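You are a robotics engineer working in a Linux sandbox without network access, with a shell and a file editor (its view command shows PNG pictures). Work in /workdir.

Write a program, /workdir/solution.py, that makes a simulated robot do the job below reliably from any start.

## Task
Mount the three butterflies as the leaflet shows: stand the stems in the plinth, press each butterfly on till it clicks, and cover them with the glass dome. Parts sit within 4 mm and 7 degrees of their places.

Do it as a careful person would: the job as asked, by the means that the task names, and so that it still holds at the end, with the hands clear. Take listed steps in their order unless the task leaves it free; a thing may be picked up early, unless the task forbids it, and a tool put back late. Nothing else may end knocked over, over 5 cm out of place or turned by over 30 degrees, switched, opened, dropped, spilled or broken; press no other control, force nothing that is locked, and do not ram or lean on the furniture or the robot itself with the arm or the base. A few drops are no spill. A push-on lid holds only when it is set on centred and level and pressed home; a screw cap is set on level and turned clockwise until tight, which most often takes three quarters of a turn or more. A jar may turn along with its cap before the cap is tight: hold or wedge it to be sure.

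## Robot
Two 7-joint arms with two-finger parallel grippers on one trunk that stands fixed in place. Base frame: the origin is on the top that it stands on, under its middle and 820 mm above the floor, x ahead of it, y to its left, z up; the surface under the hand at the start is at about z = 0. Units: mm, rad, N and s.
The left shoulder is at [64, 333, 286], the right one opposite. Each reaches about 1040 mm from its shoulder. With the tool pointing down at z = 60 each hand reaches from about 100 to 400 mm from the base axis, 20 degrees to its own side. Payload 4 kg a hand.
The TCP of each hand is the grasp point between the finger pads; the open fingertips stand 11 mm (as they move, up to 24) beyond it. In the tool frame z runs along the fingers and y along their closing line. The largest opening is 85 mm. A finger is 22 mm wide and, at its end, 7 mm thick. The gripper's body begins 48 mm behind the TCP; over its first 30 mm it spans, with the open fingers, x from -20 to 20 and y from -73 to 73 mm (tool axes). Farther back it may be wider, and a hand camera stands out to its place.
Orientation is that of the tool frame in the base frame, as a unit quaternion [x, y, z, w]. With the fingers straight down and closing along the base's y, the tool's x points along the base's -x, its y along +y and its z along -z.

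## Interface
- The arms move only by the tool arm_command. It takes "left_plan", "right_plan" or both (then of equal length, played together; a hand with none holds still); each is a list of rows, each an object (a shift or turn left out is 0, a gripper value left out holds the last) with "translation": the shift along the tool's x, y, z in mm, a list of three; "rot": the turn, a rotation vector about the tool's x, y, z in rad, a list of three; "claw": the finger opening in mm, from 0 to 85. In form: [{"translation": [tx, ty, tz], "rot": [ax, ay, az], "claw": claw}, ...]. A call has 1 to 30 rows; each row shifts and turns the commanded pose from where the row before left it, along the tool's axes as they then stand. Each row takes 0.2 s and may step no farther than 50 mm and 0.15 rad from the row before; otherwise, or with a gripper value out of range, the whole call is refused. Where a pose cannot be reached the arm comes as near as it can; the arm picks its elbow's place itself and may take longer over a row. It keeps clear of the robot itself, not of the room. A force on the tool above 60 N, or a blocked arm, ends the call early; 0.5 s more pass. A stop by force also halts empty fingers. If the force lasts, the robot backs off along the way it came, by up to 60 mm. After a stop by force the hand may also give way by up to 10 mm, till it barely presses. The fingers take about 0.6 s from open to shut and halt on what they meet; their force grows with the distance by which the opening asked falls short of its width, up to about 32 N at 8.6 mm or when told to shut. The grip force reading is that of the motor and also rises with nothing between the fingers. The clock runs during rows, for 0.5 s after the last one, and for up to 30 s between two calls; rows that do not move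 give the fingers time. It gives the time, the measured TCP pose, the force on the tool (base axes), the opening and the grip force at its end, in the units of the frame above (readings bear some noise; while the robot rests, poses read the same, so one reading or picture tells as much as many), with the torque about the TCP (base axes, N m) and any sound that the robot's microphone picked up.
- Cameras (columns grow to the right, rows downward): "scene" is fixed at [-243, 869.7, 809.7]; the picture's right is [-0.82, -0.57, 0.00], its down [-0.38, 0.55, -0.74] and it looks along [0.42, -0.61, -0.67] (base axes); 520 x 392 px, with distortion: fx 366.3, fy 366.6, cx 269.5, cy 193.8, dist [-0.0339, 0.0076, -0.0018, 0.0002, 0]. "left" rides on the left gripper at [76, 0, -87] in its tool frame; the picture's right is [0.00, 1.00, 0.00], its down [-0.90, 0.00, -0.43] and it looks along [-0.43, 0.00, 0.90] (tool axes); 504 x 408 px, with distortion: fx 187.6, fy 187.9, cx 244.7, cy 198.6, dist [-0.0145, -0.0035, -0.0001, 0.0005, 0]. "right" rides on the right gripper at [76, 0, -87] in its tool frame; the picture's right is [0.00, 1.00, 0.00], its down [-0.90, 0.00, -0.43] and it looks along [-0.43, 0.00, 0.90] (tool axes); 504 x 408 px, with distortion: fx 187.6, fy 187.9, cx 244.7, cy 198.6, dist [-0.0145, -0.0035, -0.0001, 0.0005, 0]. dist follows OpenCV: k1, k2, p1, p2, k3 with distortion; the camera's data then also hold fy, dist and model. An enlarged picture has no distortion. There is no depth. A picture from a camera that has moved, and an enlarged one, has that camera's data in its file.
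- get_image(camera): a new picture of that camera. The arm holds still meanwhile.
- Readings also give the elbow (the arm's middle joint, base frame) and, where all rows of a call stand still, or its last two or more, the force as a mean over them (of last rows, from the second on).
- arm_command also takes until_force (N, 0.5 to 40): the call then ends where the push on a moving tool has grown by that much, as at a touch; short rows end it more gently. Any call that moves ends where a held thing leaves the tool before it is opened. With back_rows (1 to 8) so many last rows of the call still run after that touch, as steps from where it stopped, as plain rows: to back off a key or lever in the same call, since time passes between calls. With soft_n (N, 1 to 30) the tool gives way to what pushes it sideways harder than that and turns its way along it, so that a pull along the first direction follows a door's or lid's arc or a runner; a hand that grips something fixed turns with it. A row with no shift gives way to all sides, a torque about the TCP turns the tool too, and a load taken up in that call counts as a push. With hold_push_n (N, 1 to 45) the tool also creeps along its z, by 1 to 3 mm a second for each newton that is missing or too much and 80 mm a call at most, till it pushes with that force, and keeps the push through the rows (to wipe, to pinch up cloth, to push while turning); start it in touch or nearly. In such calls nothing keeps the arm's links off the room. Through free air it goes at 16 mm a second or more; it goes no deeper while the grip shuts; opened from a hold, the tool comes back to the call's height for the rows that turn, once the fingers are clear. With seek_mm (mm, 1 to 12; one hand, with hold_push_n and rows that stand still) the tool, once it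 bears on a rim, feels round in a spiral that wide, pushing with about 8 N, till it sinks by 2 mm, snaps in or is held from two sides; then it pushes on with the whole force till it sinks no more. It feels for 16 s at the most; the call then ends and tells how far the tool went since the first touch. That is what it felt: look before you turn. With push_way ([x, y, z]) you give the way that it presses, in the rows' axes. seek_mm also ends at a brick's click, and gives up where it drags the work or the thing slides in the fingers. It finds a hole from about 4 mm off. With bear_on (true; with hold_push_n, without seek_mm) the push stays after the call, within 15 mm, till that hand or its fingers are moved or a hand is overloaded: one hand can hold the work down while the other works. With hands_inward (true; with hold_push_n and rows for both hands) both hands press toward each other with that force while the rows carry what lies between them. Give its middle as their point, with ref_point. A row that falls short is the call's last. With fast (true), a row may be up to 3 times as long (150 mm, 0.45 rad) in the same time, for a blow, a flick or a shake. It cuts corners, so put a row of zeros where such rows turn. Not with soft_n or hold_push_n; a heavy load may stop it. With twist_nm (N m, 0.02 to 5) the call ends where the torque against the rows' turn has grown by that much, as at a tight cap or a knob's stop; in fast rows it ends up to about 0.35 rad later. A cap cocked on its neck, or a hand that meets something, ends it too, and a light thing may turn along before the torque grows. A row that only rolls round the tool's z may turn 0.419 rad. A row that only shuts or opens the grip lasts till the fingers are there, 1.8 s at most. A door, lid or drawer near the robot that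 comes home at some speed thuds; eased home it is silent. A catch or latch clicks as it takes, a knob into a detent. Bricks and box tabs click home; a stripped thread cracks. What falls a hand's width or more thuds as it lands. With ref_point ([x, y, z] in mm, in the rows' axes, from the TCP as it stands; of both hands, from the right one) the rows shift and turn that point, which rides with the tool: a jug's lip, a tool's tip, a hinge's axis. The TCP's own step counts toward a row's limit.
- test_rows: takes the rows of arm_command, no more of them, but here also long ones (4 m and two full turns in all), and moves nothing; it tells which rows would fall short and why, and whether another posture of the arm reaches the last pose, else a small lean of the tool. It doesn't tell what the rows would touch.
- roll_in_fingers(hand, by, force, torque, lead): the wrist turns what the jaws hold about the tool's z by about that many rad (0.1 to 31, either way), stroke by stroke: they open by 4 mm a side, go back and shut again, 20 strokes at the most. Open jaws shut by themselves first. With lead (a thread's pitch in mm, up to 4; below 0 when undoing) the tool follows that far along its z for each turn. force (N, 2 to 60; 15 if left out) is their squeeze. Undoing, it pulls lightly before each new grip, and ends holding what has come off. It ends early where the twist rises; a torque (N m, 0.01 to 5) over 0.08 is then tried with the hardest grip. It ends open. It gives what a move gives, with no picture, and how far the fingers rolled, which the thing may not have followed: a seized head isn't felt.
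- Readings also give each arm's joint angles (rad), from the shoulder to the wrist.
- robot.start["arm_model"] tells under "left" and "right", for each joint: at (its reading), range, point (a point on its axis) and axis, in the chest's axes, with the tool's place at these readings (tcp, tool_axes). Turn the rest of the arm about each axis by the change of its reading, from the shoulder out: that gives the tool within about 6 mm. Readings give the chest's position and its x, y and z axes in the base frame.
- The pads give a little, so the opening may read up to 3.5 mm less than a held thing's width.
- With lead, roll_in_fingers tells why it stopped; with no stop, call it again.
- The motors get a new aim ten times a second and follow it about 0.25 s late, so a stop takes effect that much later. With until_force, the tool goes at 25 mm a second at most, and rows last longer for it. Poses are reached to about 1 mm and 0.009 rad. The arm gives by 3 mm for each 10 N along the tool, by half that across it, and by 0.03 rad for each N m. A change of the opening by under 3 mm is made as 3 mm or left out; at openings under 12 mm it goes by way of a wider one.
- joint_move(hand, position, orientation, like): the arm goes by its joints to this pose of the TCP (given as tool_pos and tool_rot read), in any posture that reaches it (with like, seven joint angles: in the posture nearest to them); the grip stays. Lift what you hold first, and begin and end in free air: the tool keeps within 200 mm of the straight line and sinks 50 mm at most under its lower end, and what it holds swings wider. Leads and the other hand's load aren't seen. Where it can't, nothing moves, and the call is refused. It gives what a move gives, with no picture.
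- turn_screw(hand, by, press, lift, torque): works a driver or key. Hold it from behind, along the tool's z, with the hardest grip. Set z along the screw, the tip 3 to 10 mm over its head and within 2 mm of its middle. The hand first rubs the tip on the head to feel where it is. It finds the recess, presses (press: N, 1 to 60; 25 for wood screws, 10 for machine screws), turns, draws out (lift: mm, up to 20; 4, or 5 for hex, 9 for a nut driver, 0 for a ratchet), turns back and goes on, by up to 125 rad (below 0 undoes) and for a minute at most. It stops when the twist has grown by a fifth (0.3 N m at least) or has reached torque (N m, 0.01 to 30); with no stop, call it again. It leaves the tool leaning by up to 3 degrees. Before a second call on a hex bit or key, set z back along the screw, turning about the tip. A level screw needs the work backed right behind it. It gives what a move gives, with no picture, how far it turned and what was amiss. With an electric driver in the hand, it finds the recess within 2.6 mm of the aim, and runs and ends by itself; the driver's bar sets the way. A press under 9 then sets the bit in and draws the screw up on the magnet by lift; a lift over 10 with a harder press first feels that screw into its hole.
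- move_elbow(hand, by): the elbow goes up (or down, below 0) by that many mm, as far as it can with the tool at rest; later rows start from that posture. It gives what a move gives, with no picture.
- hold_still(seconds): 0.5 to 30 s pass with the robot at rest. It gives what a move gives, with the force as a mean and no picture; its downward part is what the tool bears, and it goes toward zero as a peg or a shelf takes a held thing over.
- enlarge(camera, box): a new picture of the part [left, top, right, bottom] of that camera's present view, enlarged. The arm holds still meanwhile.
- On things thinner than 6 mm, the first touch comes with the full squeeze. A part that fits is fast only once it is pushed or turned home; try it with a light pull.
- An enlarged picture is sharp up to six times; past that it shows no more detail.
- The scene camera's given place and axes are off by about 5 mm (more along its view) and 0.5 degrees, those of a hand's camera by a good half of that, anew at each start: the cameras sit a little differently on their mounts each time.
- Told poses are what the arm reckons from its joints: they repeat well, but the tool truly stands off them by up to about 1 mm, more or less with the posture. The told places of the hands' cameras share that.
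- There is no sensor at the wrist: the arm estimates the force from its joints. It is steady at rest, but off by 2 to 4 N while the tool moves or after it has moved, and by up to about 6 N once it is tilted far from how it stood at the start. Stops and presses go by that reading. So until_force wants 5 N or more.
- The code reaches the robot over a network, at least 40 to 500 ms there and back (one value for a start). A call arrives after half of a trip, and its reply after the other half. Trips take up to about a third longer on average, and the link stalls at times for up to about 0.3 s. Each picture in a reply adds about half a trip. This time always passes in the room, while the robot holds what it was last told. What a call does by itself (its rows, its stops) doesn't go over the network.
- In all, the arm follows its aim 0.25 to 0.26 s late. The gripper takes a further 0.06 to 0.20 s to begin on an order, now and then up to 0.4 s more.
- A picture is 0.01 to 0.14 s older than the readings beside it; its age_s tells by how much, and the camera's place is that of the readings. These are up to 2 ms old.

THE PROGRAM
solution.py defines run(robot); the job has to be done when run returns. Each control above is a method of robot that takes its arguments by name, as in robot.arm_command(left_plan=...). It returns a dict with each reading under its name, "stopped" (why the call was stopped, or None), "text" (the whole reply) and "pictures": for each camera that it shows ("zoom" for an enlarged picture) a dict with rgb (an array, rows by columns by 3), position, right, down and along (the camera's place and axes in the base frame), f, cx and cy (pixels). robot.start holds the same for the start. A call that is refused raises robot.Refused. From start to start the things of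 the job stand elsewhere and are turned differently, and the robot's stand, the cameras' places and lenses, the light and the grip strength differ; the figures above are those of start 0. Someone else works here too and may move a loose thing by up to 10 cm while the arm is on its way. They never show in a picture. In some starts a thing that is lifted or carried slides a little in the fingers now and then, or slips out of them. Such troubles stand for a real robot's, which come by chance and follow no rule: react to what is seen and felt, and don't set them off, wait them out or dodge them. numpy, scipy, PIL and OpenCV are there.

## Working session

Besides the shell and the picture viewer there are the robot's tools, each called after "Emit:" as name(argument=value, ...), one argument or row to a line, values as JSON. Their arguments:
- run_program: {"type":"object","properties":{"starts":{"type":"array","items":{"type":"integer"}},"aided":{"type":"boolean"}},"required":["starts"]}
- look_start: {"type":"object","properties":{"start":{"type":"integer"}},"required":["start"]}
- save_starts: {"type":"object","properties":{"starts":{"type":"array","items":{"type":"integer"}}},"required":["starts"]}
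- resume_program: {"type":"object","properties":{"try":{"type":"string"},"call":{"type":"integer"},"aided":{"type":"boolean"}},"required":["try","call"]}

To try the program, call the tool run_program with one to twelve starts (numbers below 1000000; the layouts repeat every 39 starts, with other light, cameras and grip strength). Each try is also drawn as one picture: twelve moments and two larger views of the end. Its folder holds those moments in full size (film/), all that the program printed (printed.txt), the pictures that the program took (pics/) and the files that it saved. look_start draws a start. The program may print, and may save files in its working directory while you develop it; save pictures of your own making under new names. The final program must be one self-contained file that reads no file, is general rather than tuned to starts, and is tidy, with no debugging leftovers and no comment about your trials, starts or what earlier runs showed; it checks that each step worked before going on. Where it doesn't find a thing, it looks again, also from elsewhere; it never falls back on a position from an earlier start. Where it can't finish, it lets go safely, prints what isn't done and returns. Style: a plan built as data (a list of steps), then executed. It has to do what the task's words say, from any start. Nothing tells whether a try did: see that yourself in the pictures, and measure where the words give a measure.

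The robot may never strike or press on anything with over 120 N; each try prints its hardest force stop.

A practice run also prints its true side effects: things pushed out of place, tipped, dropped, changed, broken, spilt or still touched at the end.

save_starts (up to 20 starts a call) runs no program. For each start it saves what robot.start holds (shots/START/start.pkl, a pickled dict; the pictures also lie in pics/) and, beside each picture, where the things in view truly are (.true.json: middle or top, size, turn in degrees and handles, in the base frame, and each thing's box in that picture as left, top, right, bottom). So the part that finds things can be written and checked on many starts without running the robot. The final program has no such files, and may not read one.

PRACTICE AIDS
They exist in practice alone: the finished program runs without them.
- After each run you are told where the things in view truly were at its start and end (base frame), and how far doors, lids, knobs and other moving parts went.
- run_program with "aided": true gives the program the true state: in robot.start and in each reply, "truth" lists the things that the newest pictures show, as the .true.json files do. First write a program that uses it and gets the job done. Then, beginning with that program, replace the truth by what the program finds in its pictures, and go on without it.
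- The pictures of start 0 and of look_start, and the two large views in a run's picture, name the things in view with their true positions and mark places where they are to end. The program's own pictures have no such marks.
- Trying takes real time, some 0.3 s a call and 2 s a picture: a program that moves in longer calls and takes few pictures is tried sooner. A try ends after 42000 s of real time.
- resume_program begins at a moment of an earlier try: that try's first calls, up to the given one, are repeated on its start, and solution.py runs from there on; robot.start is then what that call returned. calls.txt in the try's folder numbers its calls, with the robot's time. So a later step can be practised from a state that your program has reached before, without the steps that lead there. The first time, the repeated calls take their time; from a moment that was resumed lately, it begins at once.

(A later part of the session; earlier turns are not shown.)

```bash
cd /workdir && wc -l src/*.py && cat src/10_geometry.py src/20_shapes.py src/25_plan.py
```

```text
  152 src/10_geometry.py
  164 src/20_shapes.py
   80 src/25_plan.py
  217 src/30_vision.py
  189 src/40_hands.py
  167 src/50_bench.py
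  251 src/60_survey.py
  216 src/70_handling.py
  256 src/80_mounting.py
 1692 total
"""Mount three enamel butterflies on brass stems in a plinth and cover them with a glass dome.

Every thing is found by fitting its outline to the pictures of the two hand cameras.  One hand
carries a part while the other watches it from the side.  Lengths are in mm, and poses are
4 x 4 matrices in the base frame.
"""
from collections import deque
from contextlib import suppress
from copy import copy
from dataclasses import dataclass, field, replace
from functools import cache, cached_property
from itertools import chain, islice, permutations, product

import cv2
import numpy as np
from numpy.linalg import inv, norm
from scipy.sparse.csgraph import dijkstra
from scipy.spatial.transform import Rotation


class Setback(Exception):
    """A step did not work out; it may be tried again after a fresh look."""


# ------------------------------------------------------------------------------------ geometry

UP = np.array([0.0, 0.0, 1.0])


def shift(*offset):
    pose = np.eye(4)
    pose[:3, 3] = np.hstack(offset)
    return pose


def spin(vector):
    pose = np.eye(4)
    pose[:3, :3] = Rotation.from_rotvec(vector).as_matrix()
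    return pose


def turn(axis, degrees):
    return spin(np.radians(degrees) * np.eye(3)["xyz".index(axis)])


def rotvec(pose):
    return Rotation.from_matrix(pose[:3, :3]).as_rotvec()


def carry(pose, points):
    """Points moved by a pose, or by each of a stack of poses."""
    return points @ np.swapaxes(pose[..., :3, :3], -1, -2) + pose[..., None, :3, 3]


def unit(vectors):
    return vectors / np.maximum(norm(vectors, axis=-1, keepdims=True), 1e-9)


def dot(a, b):
    return (a * b).sum(-1)


def swing(a, b):
    """The rotation vector of the shortest turn from direction a to direction b."""
    axis = np.cross(a, b)
    return unit(axis) * np.arctan2(norm(axis), a @ b)


def tilt(pose):
    return np.degrees(norm(swing(UP, pose[:3, 2])))


def distance(a, b):
    """How far poses are apart; a turn of one degree counts about as 2 mm."""
    return norm((a - b)[..., :3, 3], axis=-1) + 80 * norm((a - b)[..., :3, :3], axis=(-2, -1))


def line(start, goal, stride=10.0, extra_turns=0):
    """Poses from start to goal: straight, with z swung the short way and rolled as needed."""
    tip = swing(start[:3, 2], goal[:3, 2])
    roll = rotvec(inv(spin(tip) @ start) @ goal)[2] + 2 * np.pi * extra_turns
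    way = goal[:3, 3] - start[:3, 3]
    count = int(np.ceil(max(norm(way) / stride, (norm(tip) + abs(roll)) * 300 / stride, 1)))
    share = np.arange(1, count + 1)[:, None] / count
    poses = np.tile(np.eye(4), (count, 1, 1))
    poses[:, :3, :3] = (Rotation.from_rotvec(share * tip).as_matrix() @ start[:3, :3]
                        @ Rotation.from_rotvec(share * roll * UP).as_matrix())
    poses[:, :3, 3] = start[:3, 3] + share * way
    return poses


@dataclass
class Solid:
    """A box, or a cylinder along z, centred on its frame."""
    frame: np.ndarray
    half: np.ndarray
    is_round: bool = False
    is_clear: bool = False

    def moved(self, pose):
        return replace(self, frame=pose @ self.frame)

    def local(self, points):
        return (points - self.frame[:3, 3]) @ self.frame[:3, :3]

    def distance(self, points):
        x, y, z = np.moveaxis(np.abs(self.local(points)), -1, 0)
        if self.is_round:
            x, y = np.sqrt(x * x + y * y), 0.0 * y
        x, y, z = x - self.half[0], y - self.half[1], z - self.half[2]
        outside = np.sqrt(np.maximum(x, 0) ** 2 + np.maximum(y, 0) ** 2 + np.maximum(z, 0) ** 2)
        return outside + np.minimum(np.maximum(np.maximum(x, y), z), 0)

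    def hides(self, points, eye, margin):
        """Whether the solid, grown by margin, stands between the eye and each point."""
        origin, half = self.local(eye), self.half + margin
        ray = self.local(points) - origin + 1e-9
        a, b = (-half - origin) / ray, (half - origin) / ray
        enter, leave = np.minimum(a, b).max(1), np.maximum(a, b).min(1)
        if self.is_round:
            square = dot(ray[:, :2], ray[:, :2])
            nearest = -(ray[:, :2] @ origin[:2]) / square
            chord = nearest ** 2 - (origin[:2] @ origin[:2] - half[0] ** 2) / square
            chord = np.sqrt(np.maximum(chord, 0))
            enter, leave = np.maximum(enter, nearest - chord), np.minimum(leave, nearest + chord)
        return (enter < leave) & (enter < 1) & (leave > 0)

    def skin(self, spacing):
        """Points spread over the surface."""
        axes = [np.linspace(-h, h, int(np.ceil(2 * h / spacing)) + 1) for h in self.half]
        grid = np.array(list(product(*axes)))
        grid = grid[(np.abs(grid) > self.half - 1e-6).any(1)]
        if self.is_round:
            grid[:, :2] = unit(grid[:, :2]) * np.abs(grid[:, :2]).max(1, keepdims=True)
        return carry(self.frame, grid)


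def box(*spans):
    spans = np.array(spans, float)
    return Solid(shift(spans.mean(1)), np.ptp(spans, axis=1) / 2)


def cylinder(radius, bottom, top, x=0.0, y=0.0, is_clear=False):
    half = np.array([radius, radius, (top - bottom) / 2])
    return Solid(shift(x, y, (bottom + top) / 2), half, True, is_clear)


def rod(a, b, radius):
    frame = shift(a) @ spin(swing(UP, unit(b - a)))
    return cylinder(radius, -radius / 2, norm(b - a) + radius / 2).moved(frame)


# -------------------------------------------------------------------------------------- shapes
# An edge sample is a row: point, tangent, the side on which the outside lies, the way its face
# looks (the last two are zero where they do not matter), and the radius of a rounded edge.

def strand(corners, radius=0.0, facing=(0, 0, 0), rim_of=None, spacing=1.5):
    """Edge samples along a polyline; with rim_of it is the rim of a plate with that normal."""
    corners = np.array(corners, float)
    lengths = np.r_[0, np.cumsum(norm(np.diff(corners, axis=0), axis=1))]
    count = max(2, int(lengths[-1] / spacing))
    along = (np.arange(count) + 0.5) * lengths[-1] / count
    points = np.stack([np.interp(along, lengths, c) for c in corners.T], 1)
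    tangents = unit(np.diff(corners, axis=0))[np.searchsorted(lengths, along) - 1]
    outside = np.cross(tangents, rim_of) if rim_of else 0 * points
    rest = np.c_[outside, np.tile(np.r_[facing, radius], (count, 1))]
    return np.vstack([np.c_[points, side * tangents, rest] for side in ((1, -1) if radius else (1,))])


def ring(size, z, x=0.0, y=0.0, **options):
    angles = np.linspace(0, 2 * np.pi, 97)
    corners = np.c_[x + size * np.cos(angles), y + size * np.sin(angles), np.full(97, z)]
    return strand(corners, **options)


def shaft(radius, bottom, top, **options):
    return strand([(0, 0, bottom), (0, 0, top)], radius, **options)


@dataclass(eq=False)
class Shape:
    solids: list
    edges: np.ndarray
    length: float = 0.0
    symmetry: float = 15.0    # it looks the same when turned by this many degrees


def stem_shape(length):
    edges = [shaft(3, 2, 20), shaft(6.4, 22, 31, spacing=1.0), shaft(3, 33, length - 2),
             ring(6.4, 22), ring(6.4, 31), ring(2, length, spacing=1.0), ring(2, 0, spacing=1.0)]
    return Shape([cylinder(3, 2, length - 2), cylinder(2, 0, length), cylinder(6.4, 22, 31)],
                 np.vstack(edges), length)


WING_RIMS = [[(4.6, 18.6), (9.1, 14.9), (13.9, 16.8), (15.5, 22.1), (12.6, 25.7)],
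             [(13.8, 28.7), (19.0, 32.2), (21.6, 39.4), (21.0, 43.1), (14.9, 42.1), (6.3, 36.5), (4.0, 32.0)]]
ENAMELS = [[(3.7, 29.8), (12.8, 29.0), (17.3, 31.9), (19.4, 38.1), (18.7, 41.4), (13.8, 40.7), (6.9, 36.0)],
           [(2.8, 26.1), (4.6, 19.7), (8.6, 16.3), (12.7, 18.2), (13.9, 22.5), (11.3, 25.8)]]


def butterfly_shape():
    """The socket stands on the origin; the wings spread along y, alike on both faces."""
    edges = [shaft(6.25, 0, 12, spacing=0.8), ring(6.25, 0, spacing=1.0), ring(6.25, 12)]
    for side in (1, -1):
        edges += [strand([(0, side * y, z) for y, z in rim], 1.0, rim_of=(side, 0, 0)) for rim in WING_RIMS]
        for face, enamel in product((1, -1), ENAMELS):
            edges.append(strand([(1.3 * face, side * y, z) for y, z in enamel + enamel[:1]], facing=(face, 0, 0)))
    solids = [cylinder(6.25, 0, 12), cylinder(2.5, 12, 37),
              box((-1.6, 1.6), (-23, 23), (27, 44)), box((-1.6, 1.6), (-17, 17), (13.5, 27))]
    return Shape(solids, np.vstack(edges), 44.0, 180.0)


def dome_shape():
    edges = [ring(52.4, 1.6, radius=1.3, spacing=4), shaft(12, 163, 175, spacing=1.5),
             ring(12, 175, spacing=2), ring(12, 163, spacing=2), ring(12, 151, spacing=2)]
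    solids = [cylinder(55.5, 0, 138, is_clear=True), cylinder(42, 138, 152, is_clear=True),
              cylinder(12, 163, 175), cylinder(6.5, 152, 179)]
    return Shape(solids, np.vstack(edges), 179.0)


# The plinth's x runs from its nameplate to its back, so y is to the left as the leaflet is read.
HOLES = {"back": (21.0, 0.0), "front left": (-10.5, 18.2), "front right": (-10.5, -18.2)}
FELT_TOP, HOLE_DEPTH, DOME_LEDGE, SOCKET_DEPTH = 26.0, 20.0, 16.0, 10.0

# The board carries a rack with a hole for each stem and a peg for each butterfly.
BOARD_TOP = 8.0
RACK_HOLES = [(x, 47.0, 12.0) for x in (-36.0, 2.0, 40.0)]
PEGS = [(x, -171.0, 16.0) for x in (-62.0, -20.0, 22.0)]


def plinth_shape(filled=()):
    """Over each of the holes that are filled, the top of a stem's collar shows."""
    edges = [ring(size, FELT_TOP + 0.2, *hole, spacing=1.2) for hole in HOLES.values() for size in (3.3, 5.6)]
    edges += [ring(6.4, FELT_TOP - HOLE_DEPTH + 31, *hole, spacing=1.0) for hole in filled]
    edges += [ring(49, FELT_TOP - 2.2, spacing=3), ring(49, DOME_LEDGE, spacing=6),
              ring(64, 10.3, spacing=6), ring(64, 0, spacing=6)]
    solids = [cylinder(64, 0, 10), cylinder(59, 10, DOME_LEDGE), cylinder(49, DOME_LEDGE, FELT_TOP - 2.2),
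              cylinder(46.6, DOME_LEDGE, FELT_TOP)]
    return Shape(solids, np.vstack(edges), FELT_TOP, 120.0)


def oblong(left, right, front, back, z):
    return strand([(left, front, z), (right, front, z), (right, back, z), (left, back, z), (left, front, z)], spacing=5)


def board_shape():
    solids = [box((-95, 95), (-200, 200), (0, BOARD_TOP)), box((-50, 54), (36, 58), (0, 25))]
    solids += [cylinder(size, 0, z + pin, x, y) for x, y, z in PEGS for size, pin in ((7, 0), (2.5, 9))]
    return Shape(solids, np.vstack([oblong(-88, 88, -193, 193, BOARD_TOP), oblong(-50, 54, 36, 58, 24.5)]), 0.0, 360.0)


STEMS = {"long stem": 105.0, "medium stem": 75.0, "short stem": 45.0}
BUTTERFLIES = {"blue butterfly": 290.0, "orange butterfly": 45.0, "yellow butterfly": 88.0}    # hues in Lab
SMALL_PARTS = (*STEMS, *BUTTERFLIES)
SHAPES = {"board": board_shape(), "plinth": plinth_shape(), "dome": dome_shape(),
          **{name: stem_shape(length) for name, length in STEMS.items()},
          **dict.fromkeys(BUTTERFLIES, butterfly_shape())}

# Space to keep out of, in the board's frame: the wall, its shelf, and the salon's things all round.
SHELF = box((200, 400), (-600, -30), (420, 640))
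KEEP_OUT = [box((335, 900), (-900, 1200), (0, 1200)), SHELF,
            box((175, 400), (-900, 1200), (0, 120)), box((140, 400), (-900, 1200), (0, 15)),
            box((108, 400), (160, 330), (0, 85)), box((-90, 400), (-900, -240), (0, 35)),
            box((-90, 400), (-900, -260), (0, 55)), box((30, 400), (-900, -410), (0, 200)),
            box((-60, 400), (375, 1200), (0, 110)), box((-110, 400), (580, 1200), (0, 290))]
TALLEST = 195.0    # no part stands higher than this
TABLE_AND_POST = [box((-400, 900), (-1200, 1200), (-200, 0)), box((-160, 55), (-60, 60), (0, 1000))]


@dataclass(eq=False)
class Body:
    name: str
    pose: np.ndarray
    shape: Shape = None

    def __post_init__(self):
        self.shape = self.shape or SHAPES[self.name]

    def moved(self, motion):
        return replace(self, pose=motion @ self.pose)

    def solids(self):
        return [solid.moved(self.pose) for solid in self.shape.solids]

    def at(self, height):
        """The point at that height on its axis."""
        return self.pose[:3, 3] + height * self.pose[:3, 2]

    def bounds(self, margin=0.0):
        """Points all over it, and as many that far to every side."""
        points = np.vstack([solid.skin(50) for solid in self.solids()])
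        return np.vstack([points + margin * way for way in np.vstack([np.eye(3), -np.eye(3)])])


def fingertip(gap):
    """How far the fingertips stand beyond the TCP; the linkage swings them out as they shut."""
    return np.sqrt(57.5 ** 2 - (gap / 2 - 5.7) ** 2) - 33.0


def gripper(gap):
    """The camera, the palm, the fingers and their linkage, in the tool frame."""
    tip, inner = fingertip(gap), gap / 2
    solids = [box((30, 106), (-22, 22), (-135, -83)), box((-58, -30), (-22, 22), (-135, -83)),
              cylinder(44, -160, -104), box((-20, 20), (-42, 42), (-104, -72)), box((-18, 18), (-22, 22), (-72, -53))]
    for side in (1, -1):
        for width, (y0, y1), span in ((11, (0, 6.5), (tip - 37.5, tip)), (7.5, (6.5, 13), (tip - 40, tip - 5)),
                                      (14, (0, 18), (tip - 52, tip - 37.5))):
            solids.append(box((-width, width), (side * (inner + y0), side * (inner + y1)), span))
        root, joint = np.array([0, side * 13.2, -77.5]), np.array([0, side * (inner + 7.5), tip - 44.5])
        knuckle = np.array([0, side * (inner + 25.5), tip - 51])
        crank = np.array([0, side * (57 + gap / 9), -65 - gap / 3.2])
        for width, a, b in ((18, root, root + 0.65 * (joint - root)), (13.5, root, joint), (14, joint, knuckle),
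                            (11, knuckle, crank), (7, np.array([0, side * 30.6, -83.5]), crank)):
            link = box((-width, width), (-6.5, 6.5), (-6, norm(b - a) + 6))
            solids.append(link.moved(shift(a) @ spin(swing(UP, unit(b - a)))))
    return solids


# ---------------------------------------------------------------------------------------- plan

def nearest_like(place, body):
    """The place, turned about its axis as far toward the body as leaves its look unchanged."""
    (cosine, sine), step = (inv(place.pose) @ body.pose)[:2, 0], body.shape.symmetry
    return Body(place.name, place.pose @ turn("z", step * round(np.degrees(np.arctan2(sine, cosine)) / step)))


@dataclass(frozen=True)
class Step:
    """One part is to be set on its base."""
    part: str
    base: str
    spot: tuple      # where the part's foot belongs, in the plinth's frame
    depth: float     # how far it slides into or over its base
    hovers: tuple    # the heights over its seat at which it is measured and lined up
    clicks: bool = False

    def place(self, bench):
        """The part where it belongs."""
        return Body(self.part, bench.things["plinth"].pose @ shift(self.spot))

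    def seat(self, bench):
        """Like its place, but on a stem it follows the stem's lean."""
        place = self.place(bench)
        if self.base not in STEMS:
            return place
        stem = bench.body(self.base)
        top, lean = stem.at(STEMS[self.base] - self.depth), spin(swing(UP, stem.pose[:3, 2]))
        return place.moved(shift(top) @ lean @ shift(-place.at(0)))

    def would_seat(self, bench, body):
        """In that pose the part would rest in or on its base, however roughly."""
        if not {self.base, "plinth"} <= set(bench.things):
            return False
        miss = inv(self.seat(bench).pose) @ body.pose
        return norm(miss[:3, 3]) < 8 and tilt(miss) < 12

    def is_seated(self, bench):
        is_at_rest = self.part in bench.things and not bench.holder(self.part)
        return is_at_rest and self.would_seat(bench, bench.things[self.part])

    def is_capped(self, bench):
        """A butterfly sits on the part."""
        return any(step.base == self.part and step.is_seated(bench) for step in PLAN)

    def is_done(self, bench):
        if self.is_capped(bench):
            return True
        if not self.is_seated(bench):
            return False
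        body = bench.things[self.part]
        place = nearest_like(self.place(bench), body)
        if not self.clicks:
            return norm(place.at(10) - body.at(10)) < 3.5 and tilt(body.pose) < 6.5
        angle = np.degrees(norm(rotvec(inv(place.pose) @ body.pose)))
        return self.part in bench.pressed and norm(place.at(22) - body.at(22)) < 2.8 and angle < 5


def stand(stem, hole):
    return Step(stem, "plinth", (*HOLES[hole], FELT_TOP - HOLE_DEPTH), HOLE_DEPTH, (HOLE_DEPTH + 13,))


def press_on(butterfly, stem, hole):
    height = FELT_TOP - HOLE_DEPTH + STEMS[stem] - SOCKET_DEPTH
    return Step(butterfly, stem, (*HOLES[hole], height), SOCKET_DEPTH, (SOCKET_DEPTH + 13,), clicks=True)


PLAN = [
    stand("long stem", "back"),
    stand("medium stem", "front left"),
    stand("short stem", "front right"),
    press_on("yellow butterfly", "short stem", "front right"),
    press_on("orange butterfly", "medium stem", "front left"),
    press_on("blue butterfly", "long stem", "back"),
    Step("dome", "plinth", (0, 0, DOME_LEDGE), FELT_TOP - DOME_LEDGE, (148, 24)),
]
STEP_OF = {step.part: step for step in PLAN}
```

```bash
cd /workdir && cat src/40_hands.py src/50_bench.py
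```

```text
# --------------------------------------------------------------------------------------- hands

SHOULDERS = {"left": (60.0, 330.0, 286.0), "right": (60.0, -330.0, 286.0)}
UPPER_ARM, FOREARM, WRIST_TO_TCP, ARM_RADIUS = 420.8, 314.3, 309.4, 50.0
OPEN = 85.0
AMPLE = 20.0        # as much room as is ever needed
STAND_OFF = 50.0    # how far from a grip the fingers begin and end their straight way


def hanging(heading, lean=0.0):
    """The tool turned down, its camera toward the heading, leaning away from the camera's side."""
    return turn("z", heading - 180) @ turn("y", lean + 180)


def backed(pose, length=STAND_OFF):
    return pose @ shift(0, 0, -length)


def frame_of(position, *axes):
    pose = shift(position)
    pose[:3, :3] = Rotation.from_matrix(np.transpose(axes)).as_matrix()
    return pose


def eye_of(picture):
    return frame_of(picture["position"], picture["right"], picture["down"], picture["along"])


def clearance(poses, solids, obstacles):
    """For each pose, how near the solids that it carries come to the obstacles (AMPLE at most)."""
    gaps = np.full(len(poses), AMPLE)
    rough = carry(poses, np.vstack([solid.skin(40) for solid in solids]))
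    fine = np.vstack([solid.skin(np.clip(solid.half.min() / 1.5, 4.5, 12)) for solid in solids])
    for obstacle in obstacles:
        near = obstacle.distance(rough).min(1) < gaps + 28
        if near.any():
            gaps[near] = np.minimum(gaps[near], obstacle.distance(carry(poses[near], fine)).min(1))
    return gaps


class Link:
    """The robot's controls, with the latest readings and all that it has heard."""

    def __init__(self, robot):
        self.robot, self.readings, self.sounds = robot, dict(robot.start), []

    def call(self, control, **arguments):
        try:
            reply = getattr(self.robot, control)(**arguments)
        except self.robot.Refused as refusal:
            raise Setback(f"the robot refused: {refusal}") from refusal
        self.readings.update(reply)
        if reply.get("heard"):
            self.sounds.append(str(reply["heard"]))
        return reply


class Hand:
    """One arm with its gripper and its camera; load is what it holds, in the tool frame."""

    def __init__(self, link, side):
        self.link, self.side, self.load = link, side, None
        self.trail = deque(maxlen=8)    # the last poses that it has travelled from
        self.shoulder = np.array(SHOULDERS[side])
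        self.lens = link.readings["pictures"][side]
        self.mount = inv(self.pose) @ eye_of(self.lens)
        self.mount_error, self.doubt = np.eye(4), 3.0

    def reading(self, name):
        return np.array(self.link.readings[f"{self.side}_{name}"], float)

    @property
    def pose(self):
        return frame_of(self.reading("tool_pos"), *Rotation.from_quat(self.reading("tool_rot")).as_matrix().T)

    @property
    def gap(self):
        return float(np.clip(self.reading("finger_gap"), 0, OPEN))

    @property
    def held(self):
        return Body(self.load.name, self.pose @ self.load.pose)

    def cargo(self):
        """All that moves with the tool, in its frame."""
        return gripper(self.gap) + (self.load.solids() if self.load else [])

    def limb(self):
        """The arm's links and its gripper, where they are now."""
        pose = self.pose
        joints = [self.shoulder * (1, 1, 0), self.shoulder, self.reading("elbow"),
                  *carry(pose, np.outer([-WRIST_TO_TCP, -175], UP))]
        return [rod(a, b, ARM_RADIUS) for a, b in zip(joints, joints[1:])] + [
            solid.moved(pose) for solid in gripper(self.gap)]

    def posture(self, poses):
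        """Points along the arm, elbow up, and how far (about rad) each pose is from being awkward."""
        pointing, closing = poses[:, :3, 2], poses[:, :3, 1]
        wrist = poses[:, :3, 3] - WRIST_TO_TCP * pointing
        reach, out = norm(wrist - self.shoulder, axis=1), unit(wrist - self.shoulder)
        hinge = unit(np.cross(UP, out))
        ahead = (reach ** 2 + UPPER_ARM ** 2 - FOREARM ** 2) / (2 * reach)
        rise = np.sqrt(np.maximum(UPPER_ARM ** 2 - ahead ** 2, 0))
        elbow = self.shoulder + ahead[:, None] * out + rise[:, None] * np.cross(out, hinge)
        forearm = unit(wrist - elbow)
        bend_axis = unit(np.cross(forearm, pointing))
        swivel, bend, roll = np.arccos(np.clip(
            [dot(bend_axis, hinge), dot(forearm, pointing), -dot(bend_axis, closing)], -1, 1))
        ease = np.min([(reach - 258) / 150, (725 - reach) / 150, 2.0 - swivel, bend - 0.3, 1.9 - bend,
                       2.75 - roll], axis=0)
        spine = [elbow + share * (wrist - elbow) for share in np.linspace(0, 1, 6)]
        spine += [wrist + length * pointing for length in (50, 100, 140)]
        return np.stack(spine, 1), ease

    def ease(self, poses):
        return self.posture(poses)[1]

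    def room(self, poses, solids, obstacles):
        """In each pose, the clearance of the arm and of the solids that move with the tool."""
        spine = self.posture(poses)[0]
        arm = [obstacle.distance(spine).min(1) - ARM_RADIUS for obstacle in obstacles]
        return np.min([clearance(poses, solids, obstacles), *arm], axis=0)

    def is_free(self, poses, solids, obstacles):
        """For each pose, whether the arm is at ease there and has ample room."""
        return (self.ease(poses) > 0) & (self.room(poses, solids, obstacles) >= AMPLE)

    def sees(self, poses, points):
        """In each pose, the share of the points that lie in the camera's field, clear of the hand and its load."""
        local = carry(inv(poses), points)
        rays = carry(inv(self.mount), local)
        is_clear = unhidden(local.reshape(-1, 3), self.mount[:3, 3], self.cargo()[1:], 3.0).reshape(len(poses), -1)
        return (is_clear & (np.abs(rays[..., :2]) < rays[..., 2:] * (1.1, 0.9)).all(2)).mean(1)

    def command(self, rows, **options):
        """Play rows; tells whether they ended at a touch that was asked for."""
        for first in range(0, len(rows), 30):
            plan = {f"{self.side}_plan": rows[first:first + 30]}
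            stopped = self.link.call("arm_command", **plan, **options).get("stopped")
            if stopped and "as much as was asked" in stopped:
                return True
            if stopped:
                raise Setback(stopped)
        return False

    def move(self, goal, stride, **options):
        """Go straight to the goal; tells whether a touch that was asked for came first."""
        poses = [self.pose, *line(self.pose, goal, stride)]
        steps = [inv(a) @ b for a, b in zip(poses, poses[1:])]
        rows = [{"translation": step[:3, 3].tolist(), "rot": rotvec(step).tolist()} for step in steps]
        has_touched = self.command(rows, **options)
        if not has_touched and self.off(goal) > 6:
            self.link.call("move_elbow", hand=self.side, by=150)
            raise Setback(f"the {self.side} arm has fallen short")
        return has_touched

    def off(self, goal):
        """How far the fingertips are from where that pose would have them, turning included."""
        miss = inv(self.pose) @ goal
        return norm(miss[:3, 3]) + 30 * norm(rotvec(miss))

    def home_in(self, goal, tolerance=0.6):
        """Go to the goal closely; small corrections tend to overshoot, so they are made in part."""
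        for _ in range(5):
            if self.off(goal) > tolerance:
                miss = inv(self.pose) @ goal
                share = 1.0 if self.off(goal) > 3 else 0.6
                self.move(self.pose @ twist(share * np.r_[miss[:3, 3], rotvec(miss)]), 10.0)

    def grip(self, gap):
        self.command([{"claw": float(gap)}])

    def picture(self, points=None):
        """A picture enlarged on the points, or of all that the camera sees."""
        size = np.array(self.lens["rgb"].shape[1::-1], float)
        middle, half = size / 2, size / 2
        if points is not None:
            local = carry(inv(self.pose @ self.mount @ self.mount_error), points)
            rays = np.clip(local[:, :2] / np.maximum(local[:, 2:], 1), -1.5, 1.5)
            square = dot(rays, rays)[:, None]
            k1, k2 = self.lens.get("dist", (0, 0))[:2]
            pixels = (self.lens["cx"], self.lens["cy"]) + self.lens["f"] * rays * (1 + square * (k1 + k2 * square))
            pixels = np.clip(pixels, 0, size)
            half = size / 2 * np.clip(1.08 * np.max(np.ptp(pixels, axis=0) / size), 1 / 6, 1)
            middle = np.clip((pixels.min(0) + pixels.max(0)) / 2, half, size - half)
        reply = self.link.call("enlarge", camera=self.side, box=np.r_[middle - half, middle + half].tolist())
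        return reply["pictures"]["zoom"]


# --------------------------------------------------------------------------------------- bench

IN_FRONT = shift(290, -250, 0)    # where the hands look first, before the board has been seen
RESTS = {"left": shift(20, 430, 320) @ hanging(0), "right": shift(0, -360, 330) @ hanging(0)}


class Bench:
    """The two hands and the things that are known to stand or lie before them."""

    def __init__(self, robot):
        self.link = Link(robot)
        self.hands = [Hand(self.link, side) for side in SHOULDERS]
        self.things, self.pressed, self.is_calibrated = {}, set(), False
        self.doubts = 1     # reasons to look over the table anew, counted since that last succeeded
        self.retries = 0    # how often the present step has failed

    @property
    def board(self):
        return self.things["board"].pose if "board" in self.things else IN_FRONT

    def other(self, hand):
        return self.hands[1 - self.hands.index(hand)]

    def holder(self, name):
        return next((hand for hand in self.hands if hand.load and hand.load.name == name), None)

    def body(self, name):
        return self.holder(name).held if self.holder(name) else self.things[name]

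    def ground(self, point):
        """The height of the board or the table under the point."""
        return BOARD_TOP * (np.abs(carry(inv(self.board), point)[0, :2]) < (95, 200)).all()

    def riders(self):
        """The parts that rest on the plinth."""
        return [name for name in STEP_OF if {name, "plinth"} <= set(self.things) and not self.holder(name)
                and norm((self.things[name].at(0) - self.things["plinth"].at(0))[:2]) < 35]

    def move_plinth(self, pose):
        for name in self.riders():
            self.things[name] = self.things[name].moved(pose @ inv(self.things["plinth"].pose))
        self.things["plinth"] = Body("plinth", pose)

    def scenery(self, *without):
        return [solid for name in self.things if name not in without for solid in self.body(name).solids()]

    def fixtures(self):
        return TABLE_AND_POST + [solid.moved(self.board) for solid in KEEP_OUT]

    def obstacles(self, hand, *without):
        """What the hand has to keep clear of, but for the things or hands named.

        Till the dome is found it may stand anywhere.
        """
        other = self.other(hand)
        solids = self.fixtures() + self.scenery(*without, hand.load and hand.load.name)
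        if other.side not in without:
            solids += other.limb()
        if "dome" not in self.things:
            solids.append(box((-400, 400), (-400, 500), (0, TALLEST)).moved(self.board))
        return solids

    def view(self, hand, points=None):
        picture = hand.picture(points)
        blockers = [solid.moved(hand.pose) for solid in gripper(hand.gap)[1:]] + self.other(hand).limb()
        return View(picture, eye_of(picture) @ hand.mount_error, blockers, hand.doubt)

    def route(self, hand, goal):
        """The shortest free way to the goal, or None; its legs come in stages of less than half a turn."""
        ends, cargo, obstacles = np.array([hand.pose, goal]), hand.cargo(), self.obstacles(hand)
        end_rooms, least_ease = hand.room(ends, cargo, obstacles), min(-0.05, *(hand.ease(ends) - 0.03))

        def fits(poses):
            is_near = norm(poses[:, None, :3, 3] - ends[:, :3, 3], axis=2) < 90
            needed = np.where(is_near, np.minimum(end_rooms - 2, 14), 14).min(1)
            return hand.room(poses, cargo, obstacles) >= needed

        @cache
        def wrist_turns(a, b):
            turns = next((k for k in (0, 1, -1) if hand.ease(line(stops[a], stops[b], 10, k)).min() >= least_ease), None)
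            return turns if turns is not None and fits(line(stops[a], stops[b], 10, turns)).all() else None

        middle = ends[:, :3, 3].mean(0)
        stops = np.array([shift(lift * UP) @ backed(end, back) for end in ends
                          for lift, back in product((40, 90, 160, 240, 0), (0, 60, 140)) if lift or back]
                         + [shift(self.board[0, 3] + 50, middle[1] + aside, 340) @ hanging(heading)
                            for aside, heading in product((-120, 0, 120), (0, 90, 270))] + list(hand.trail))
        stops = np.vstack([ends, stops[(hand.ease(stops) >= least_ease) & fits(stops)]])
        lengths = 40 + distance(stops[:, None], stops)
        for _ in range(120):
            distances, onward = dijkstra(lengths, indices=1, return_predecessors=True)
            if distances[0] == np.inf:
                break
            path = [0]
            while path[-1] != 1:
                path.append(onward[path[-1]])
            blocked = next(((a, b) for a, b in zip(path, path[1:]) if wrist_turns(a, b) is None), None)
            if blocked is None:
                return [line(stops[a], stops[b], 700.0, wrist_turns(a, b)) for a, b in zip(path, path[1:])]
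            lengths[blocked] = lengths[blocked[::-1]] = np.inf
        return None

    def glance(self, body):
        """Make sure that nobody has moved the thing, if one of the cameras can tell."""
        points = np.vstack([solid.skin(25) for solid in body.shape.solids[:1]])
        points = carry(body.pose, points[points[:, 2] < 11])
        hand = max(self.hands, key=lambda hand: hand.sees(hand.pose[None], points)[0] * unhidden(
            points, (hand.pose @ hand.mount)[:3, 3], self.other(hand).limb(), 3.0).mean())
        views = [self.view(hand, body.bounds(8))]
        if fit(body, [2.5, 2.5, 1, 1, 1, 2], views, self.scenery(body.name)).is_refuted:
            raise Setback(f"the {body.name} is not where it was")

    def travel(self, hand, goal):
        """Go there by a free way; before going down near the plinth or the dome, look whether they have stayed."""
        if hand.off(goal) < 3:
            return
        legs = self.route(hand, goal)
        if legs is None:
            raise Setback(f"the {hand.side} hand has no free way")
        for name in () if self.doubts else ("plinth", "dome"):
            near = cylinder(170, 0, TALLEST).moved(self.things[name].pose)
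            if not self.holder(name) and clearance(goal[None], hand.cargo(), [near])[0] < 0:
                self.glance(self.things[name])
        for leg in legs:
            hand.trail.append(hand.pose)
            for stage in leg:
                hand.move(stage, 25.0 if hand.load else 35.0)

    def stand_by(self, *hands, posts=RESTS):
        """Send hands to their posts, higher with the dome, and open those that are empty."""
        goals = {hand: self.board @ shift(0, 0, 80 * (self.holder("dome") is hand)) @ posts[hand.side] for hand in hands}
        if len(hands) > 1 and self.route(hands[0], goals[hands[0]]) is None:
            hands = hands[::-1]
        for hand in hands:
            self.travel(hand, goals[hand])
            if not hand.load and hand.gap < OPEN - 3:
                hand.grip(OPEN)

    def watch(self, hand, points, subjects, earlier, moves):
        """Bring the hand's camera to where it sees the points well, from another side than the earlier eyes.

        It leaves the other hand room for these moves.
        """
        centre, other = points.mean(0), self.other(hand).limb()
        screens = [replace(solid, is_clear=False) for solid in self.scenery(*subjects)] + other
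        obstacles = self.obstacles(hand) + [solid.moved(shift(move)) for move in moves for solid in other]
        poses, merits = [], []
        for bearing, slope, remove in product(range(0, 360, 20), (22, 38), (180, 250, 330)):
            eye = (shift(centre) @ turn("z", bearing) @ turn("y", -slope))[:3] @ (remove, 0, 0, 1)
            spread = min([norm(np.cross(unit(np.cross(UP, eye - centre)), unit(np.cross(UP, was - centre))))
                          for was in earlier], default=1.0)
            merit = 4 * unhidden(points, eye, screens, 2.0).mean() + 2 * min(spread, 0.9) - remove / 300
            for lean, heading in product((0, 20, 40), range(0, 360, 45)):
                attitude = turn("z", bearing) @ turn("y", lean) @ hanging(heading)
                poses.append(shift(eye - (attitude @ hand.mount)[:3, 3]) @ attitude)
                merits.append(merit - lean / 200)
        poses = np.array(poses)
        centred = unit(carry(inv(poses @ hand.mount), points))[..., 2].mean(1)
        merits += 4 * hand.sees(poses, points) + 0.5 * centred - np.array([hand.off(pose) for pose in poses]) / 900
        merits[hand.ease(poses) < 0.1] = -np.inf
        for batch in np.split(np.argsort(-merits)[:600], 20):
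            for pose in poses[batch][hand.is_free(poses[batch], hand.cargo(), obstacles)]:
                if self.route(hand, pose) is not None:
                    return self.travel(hand, pose)
        raise Setback(f"the {hand.side} hand finds no place to watch from")
```

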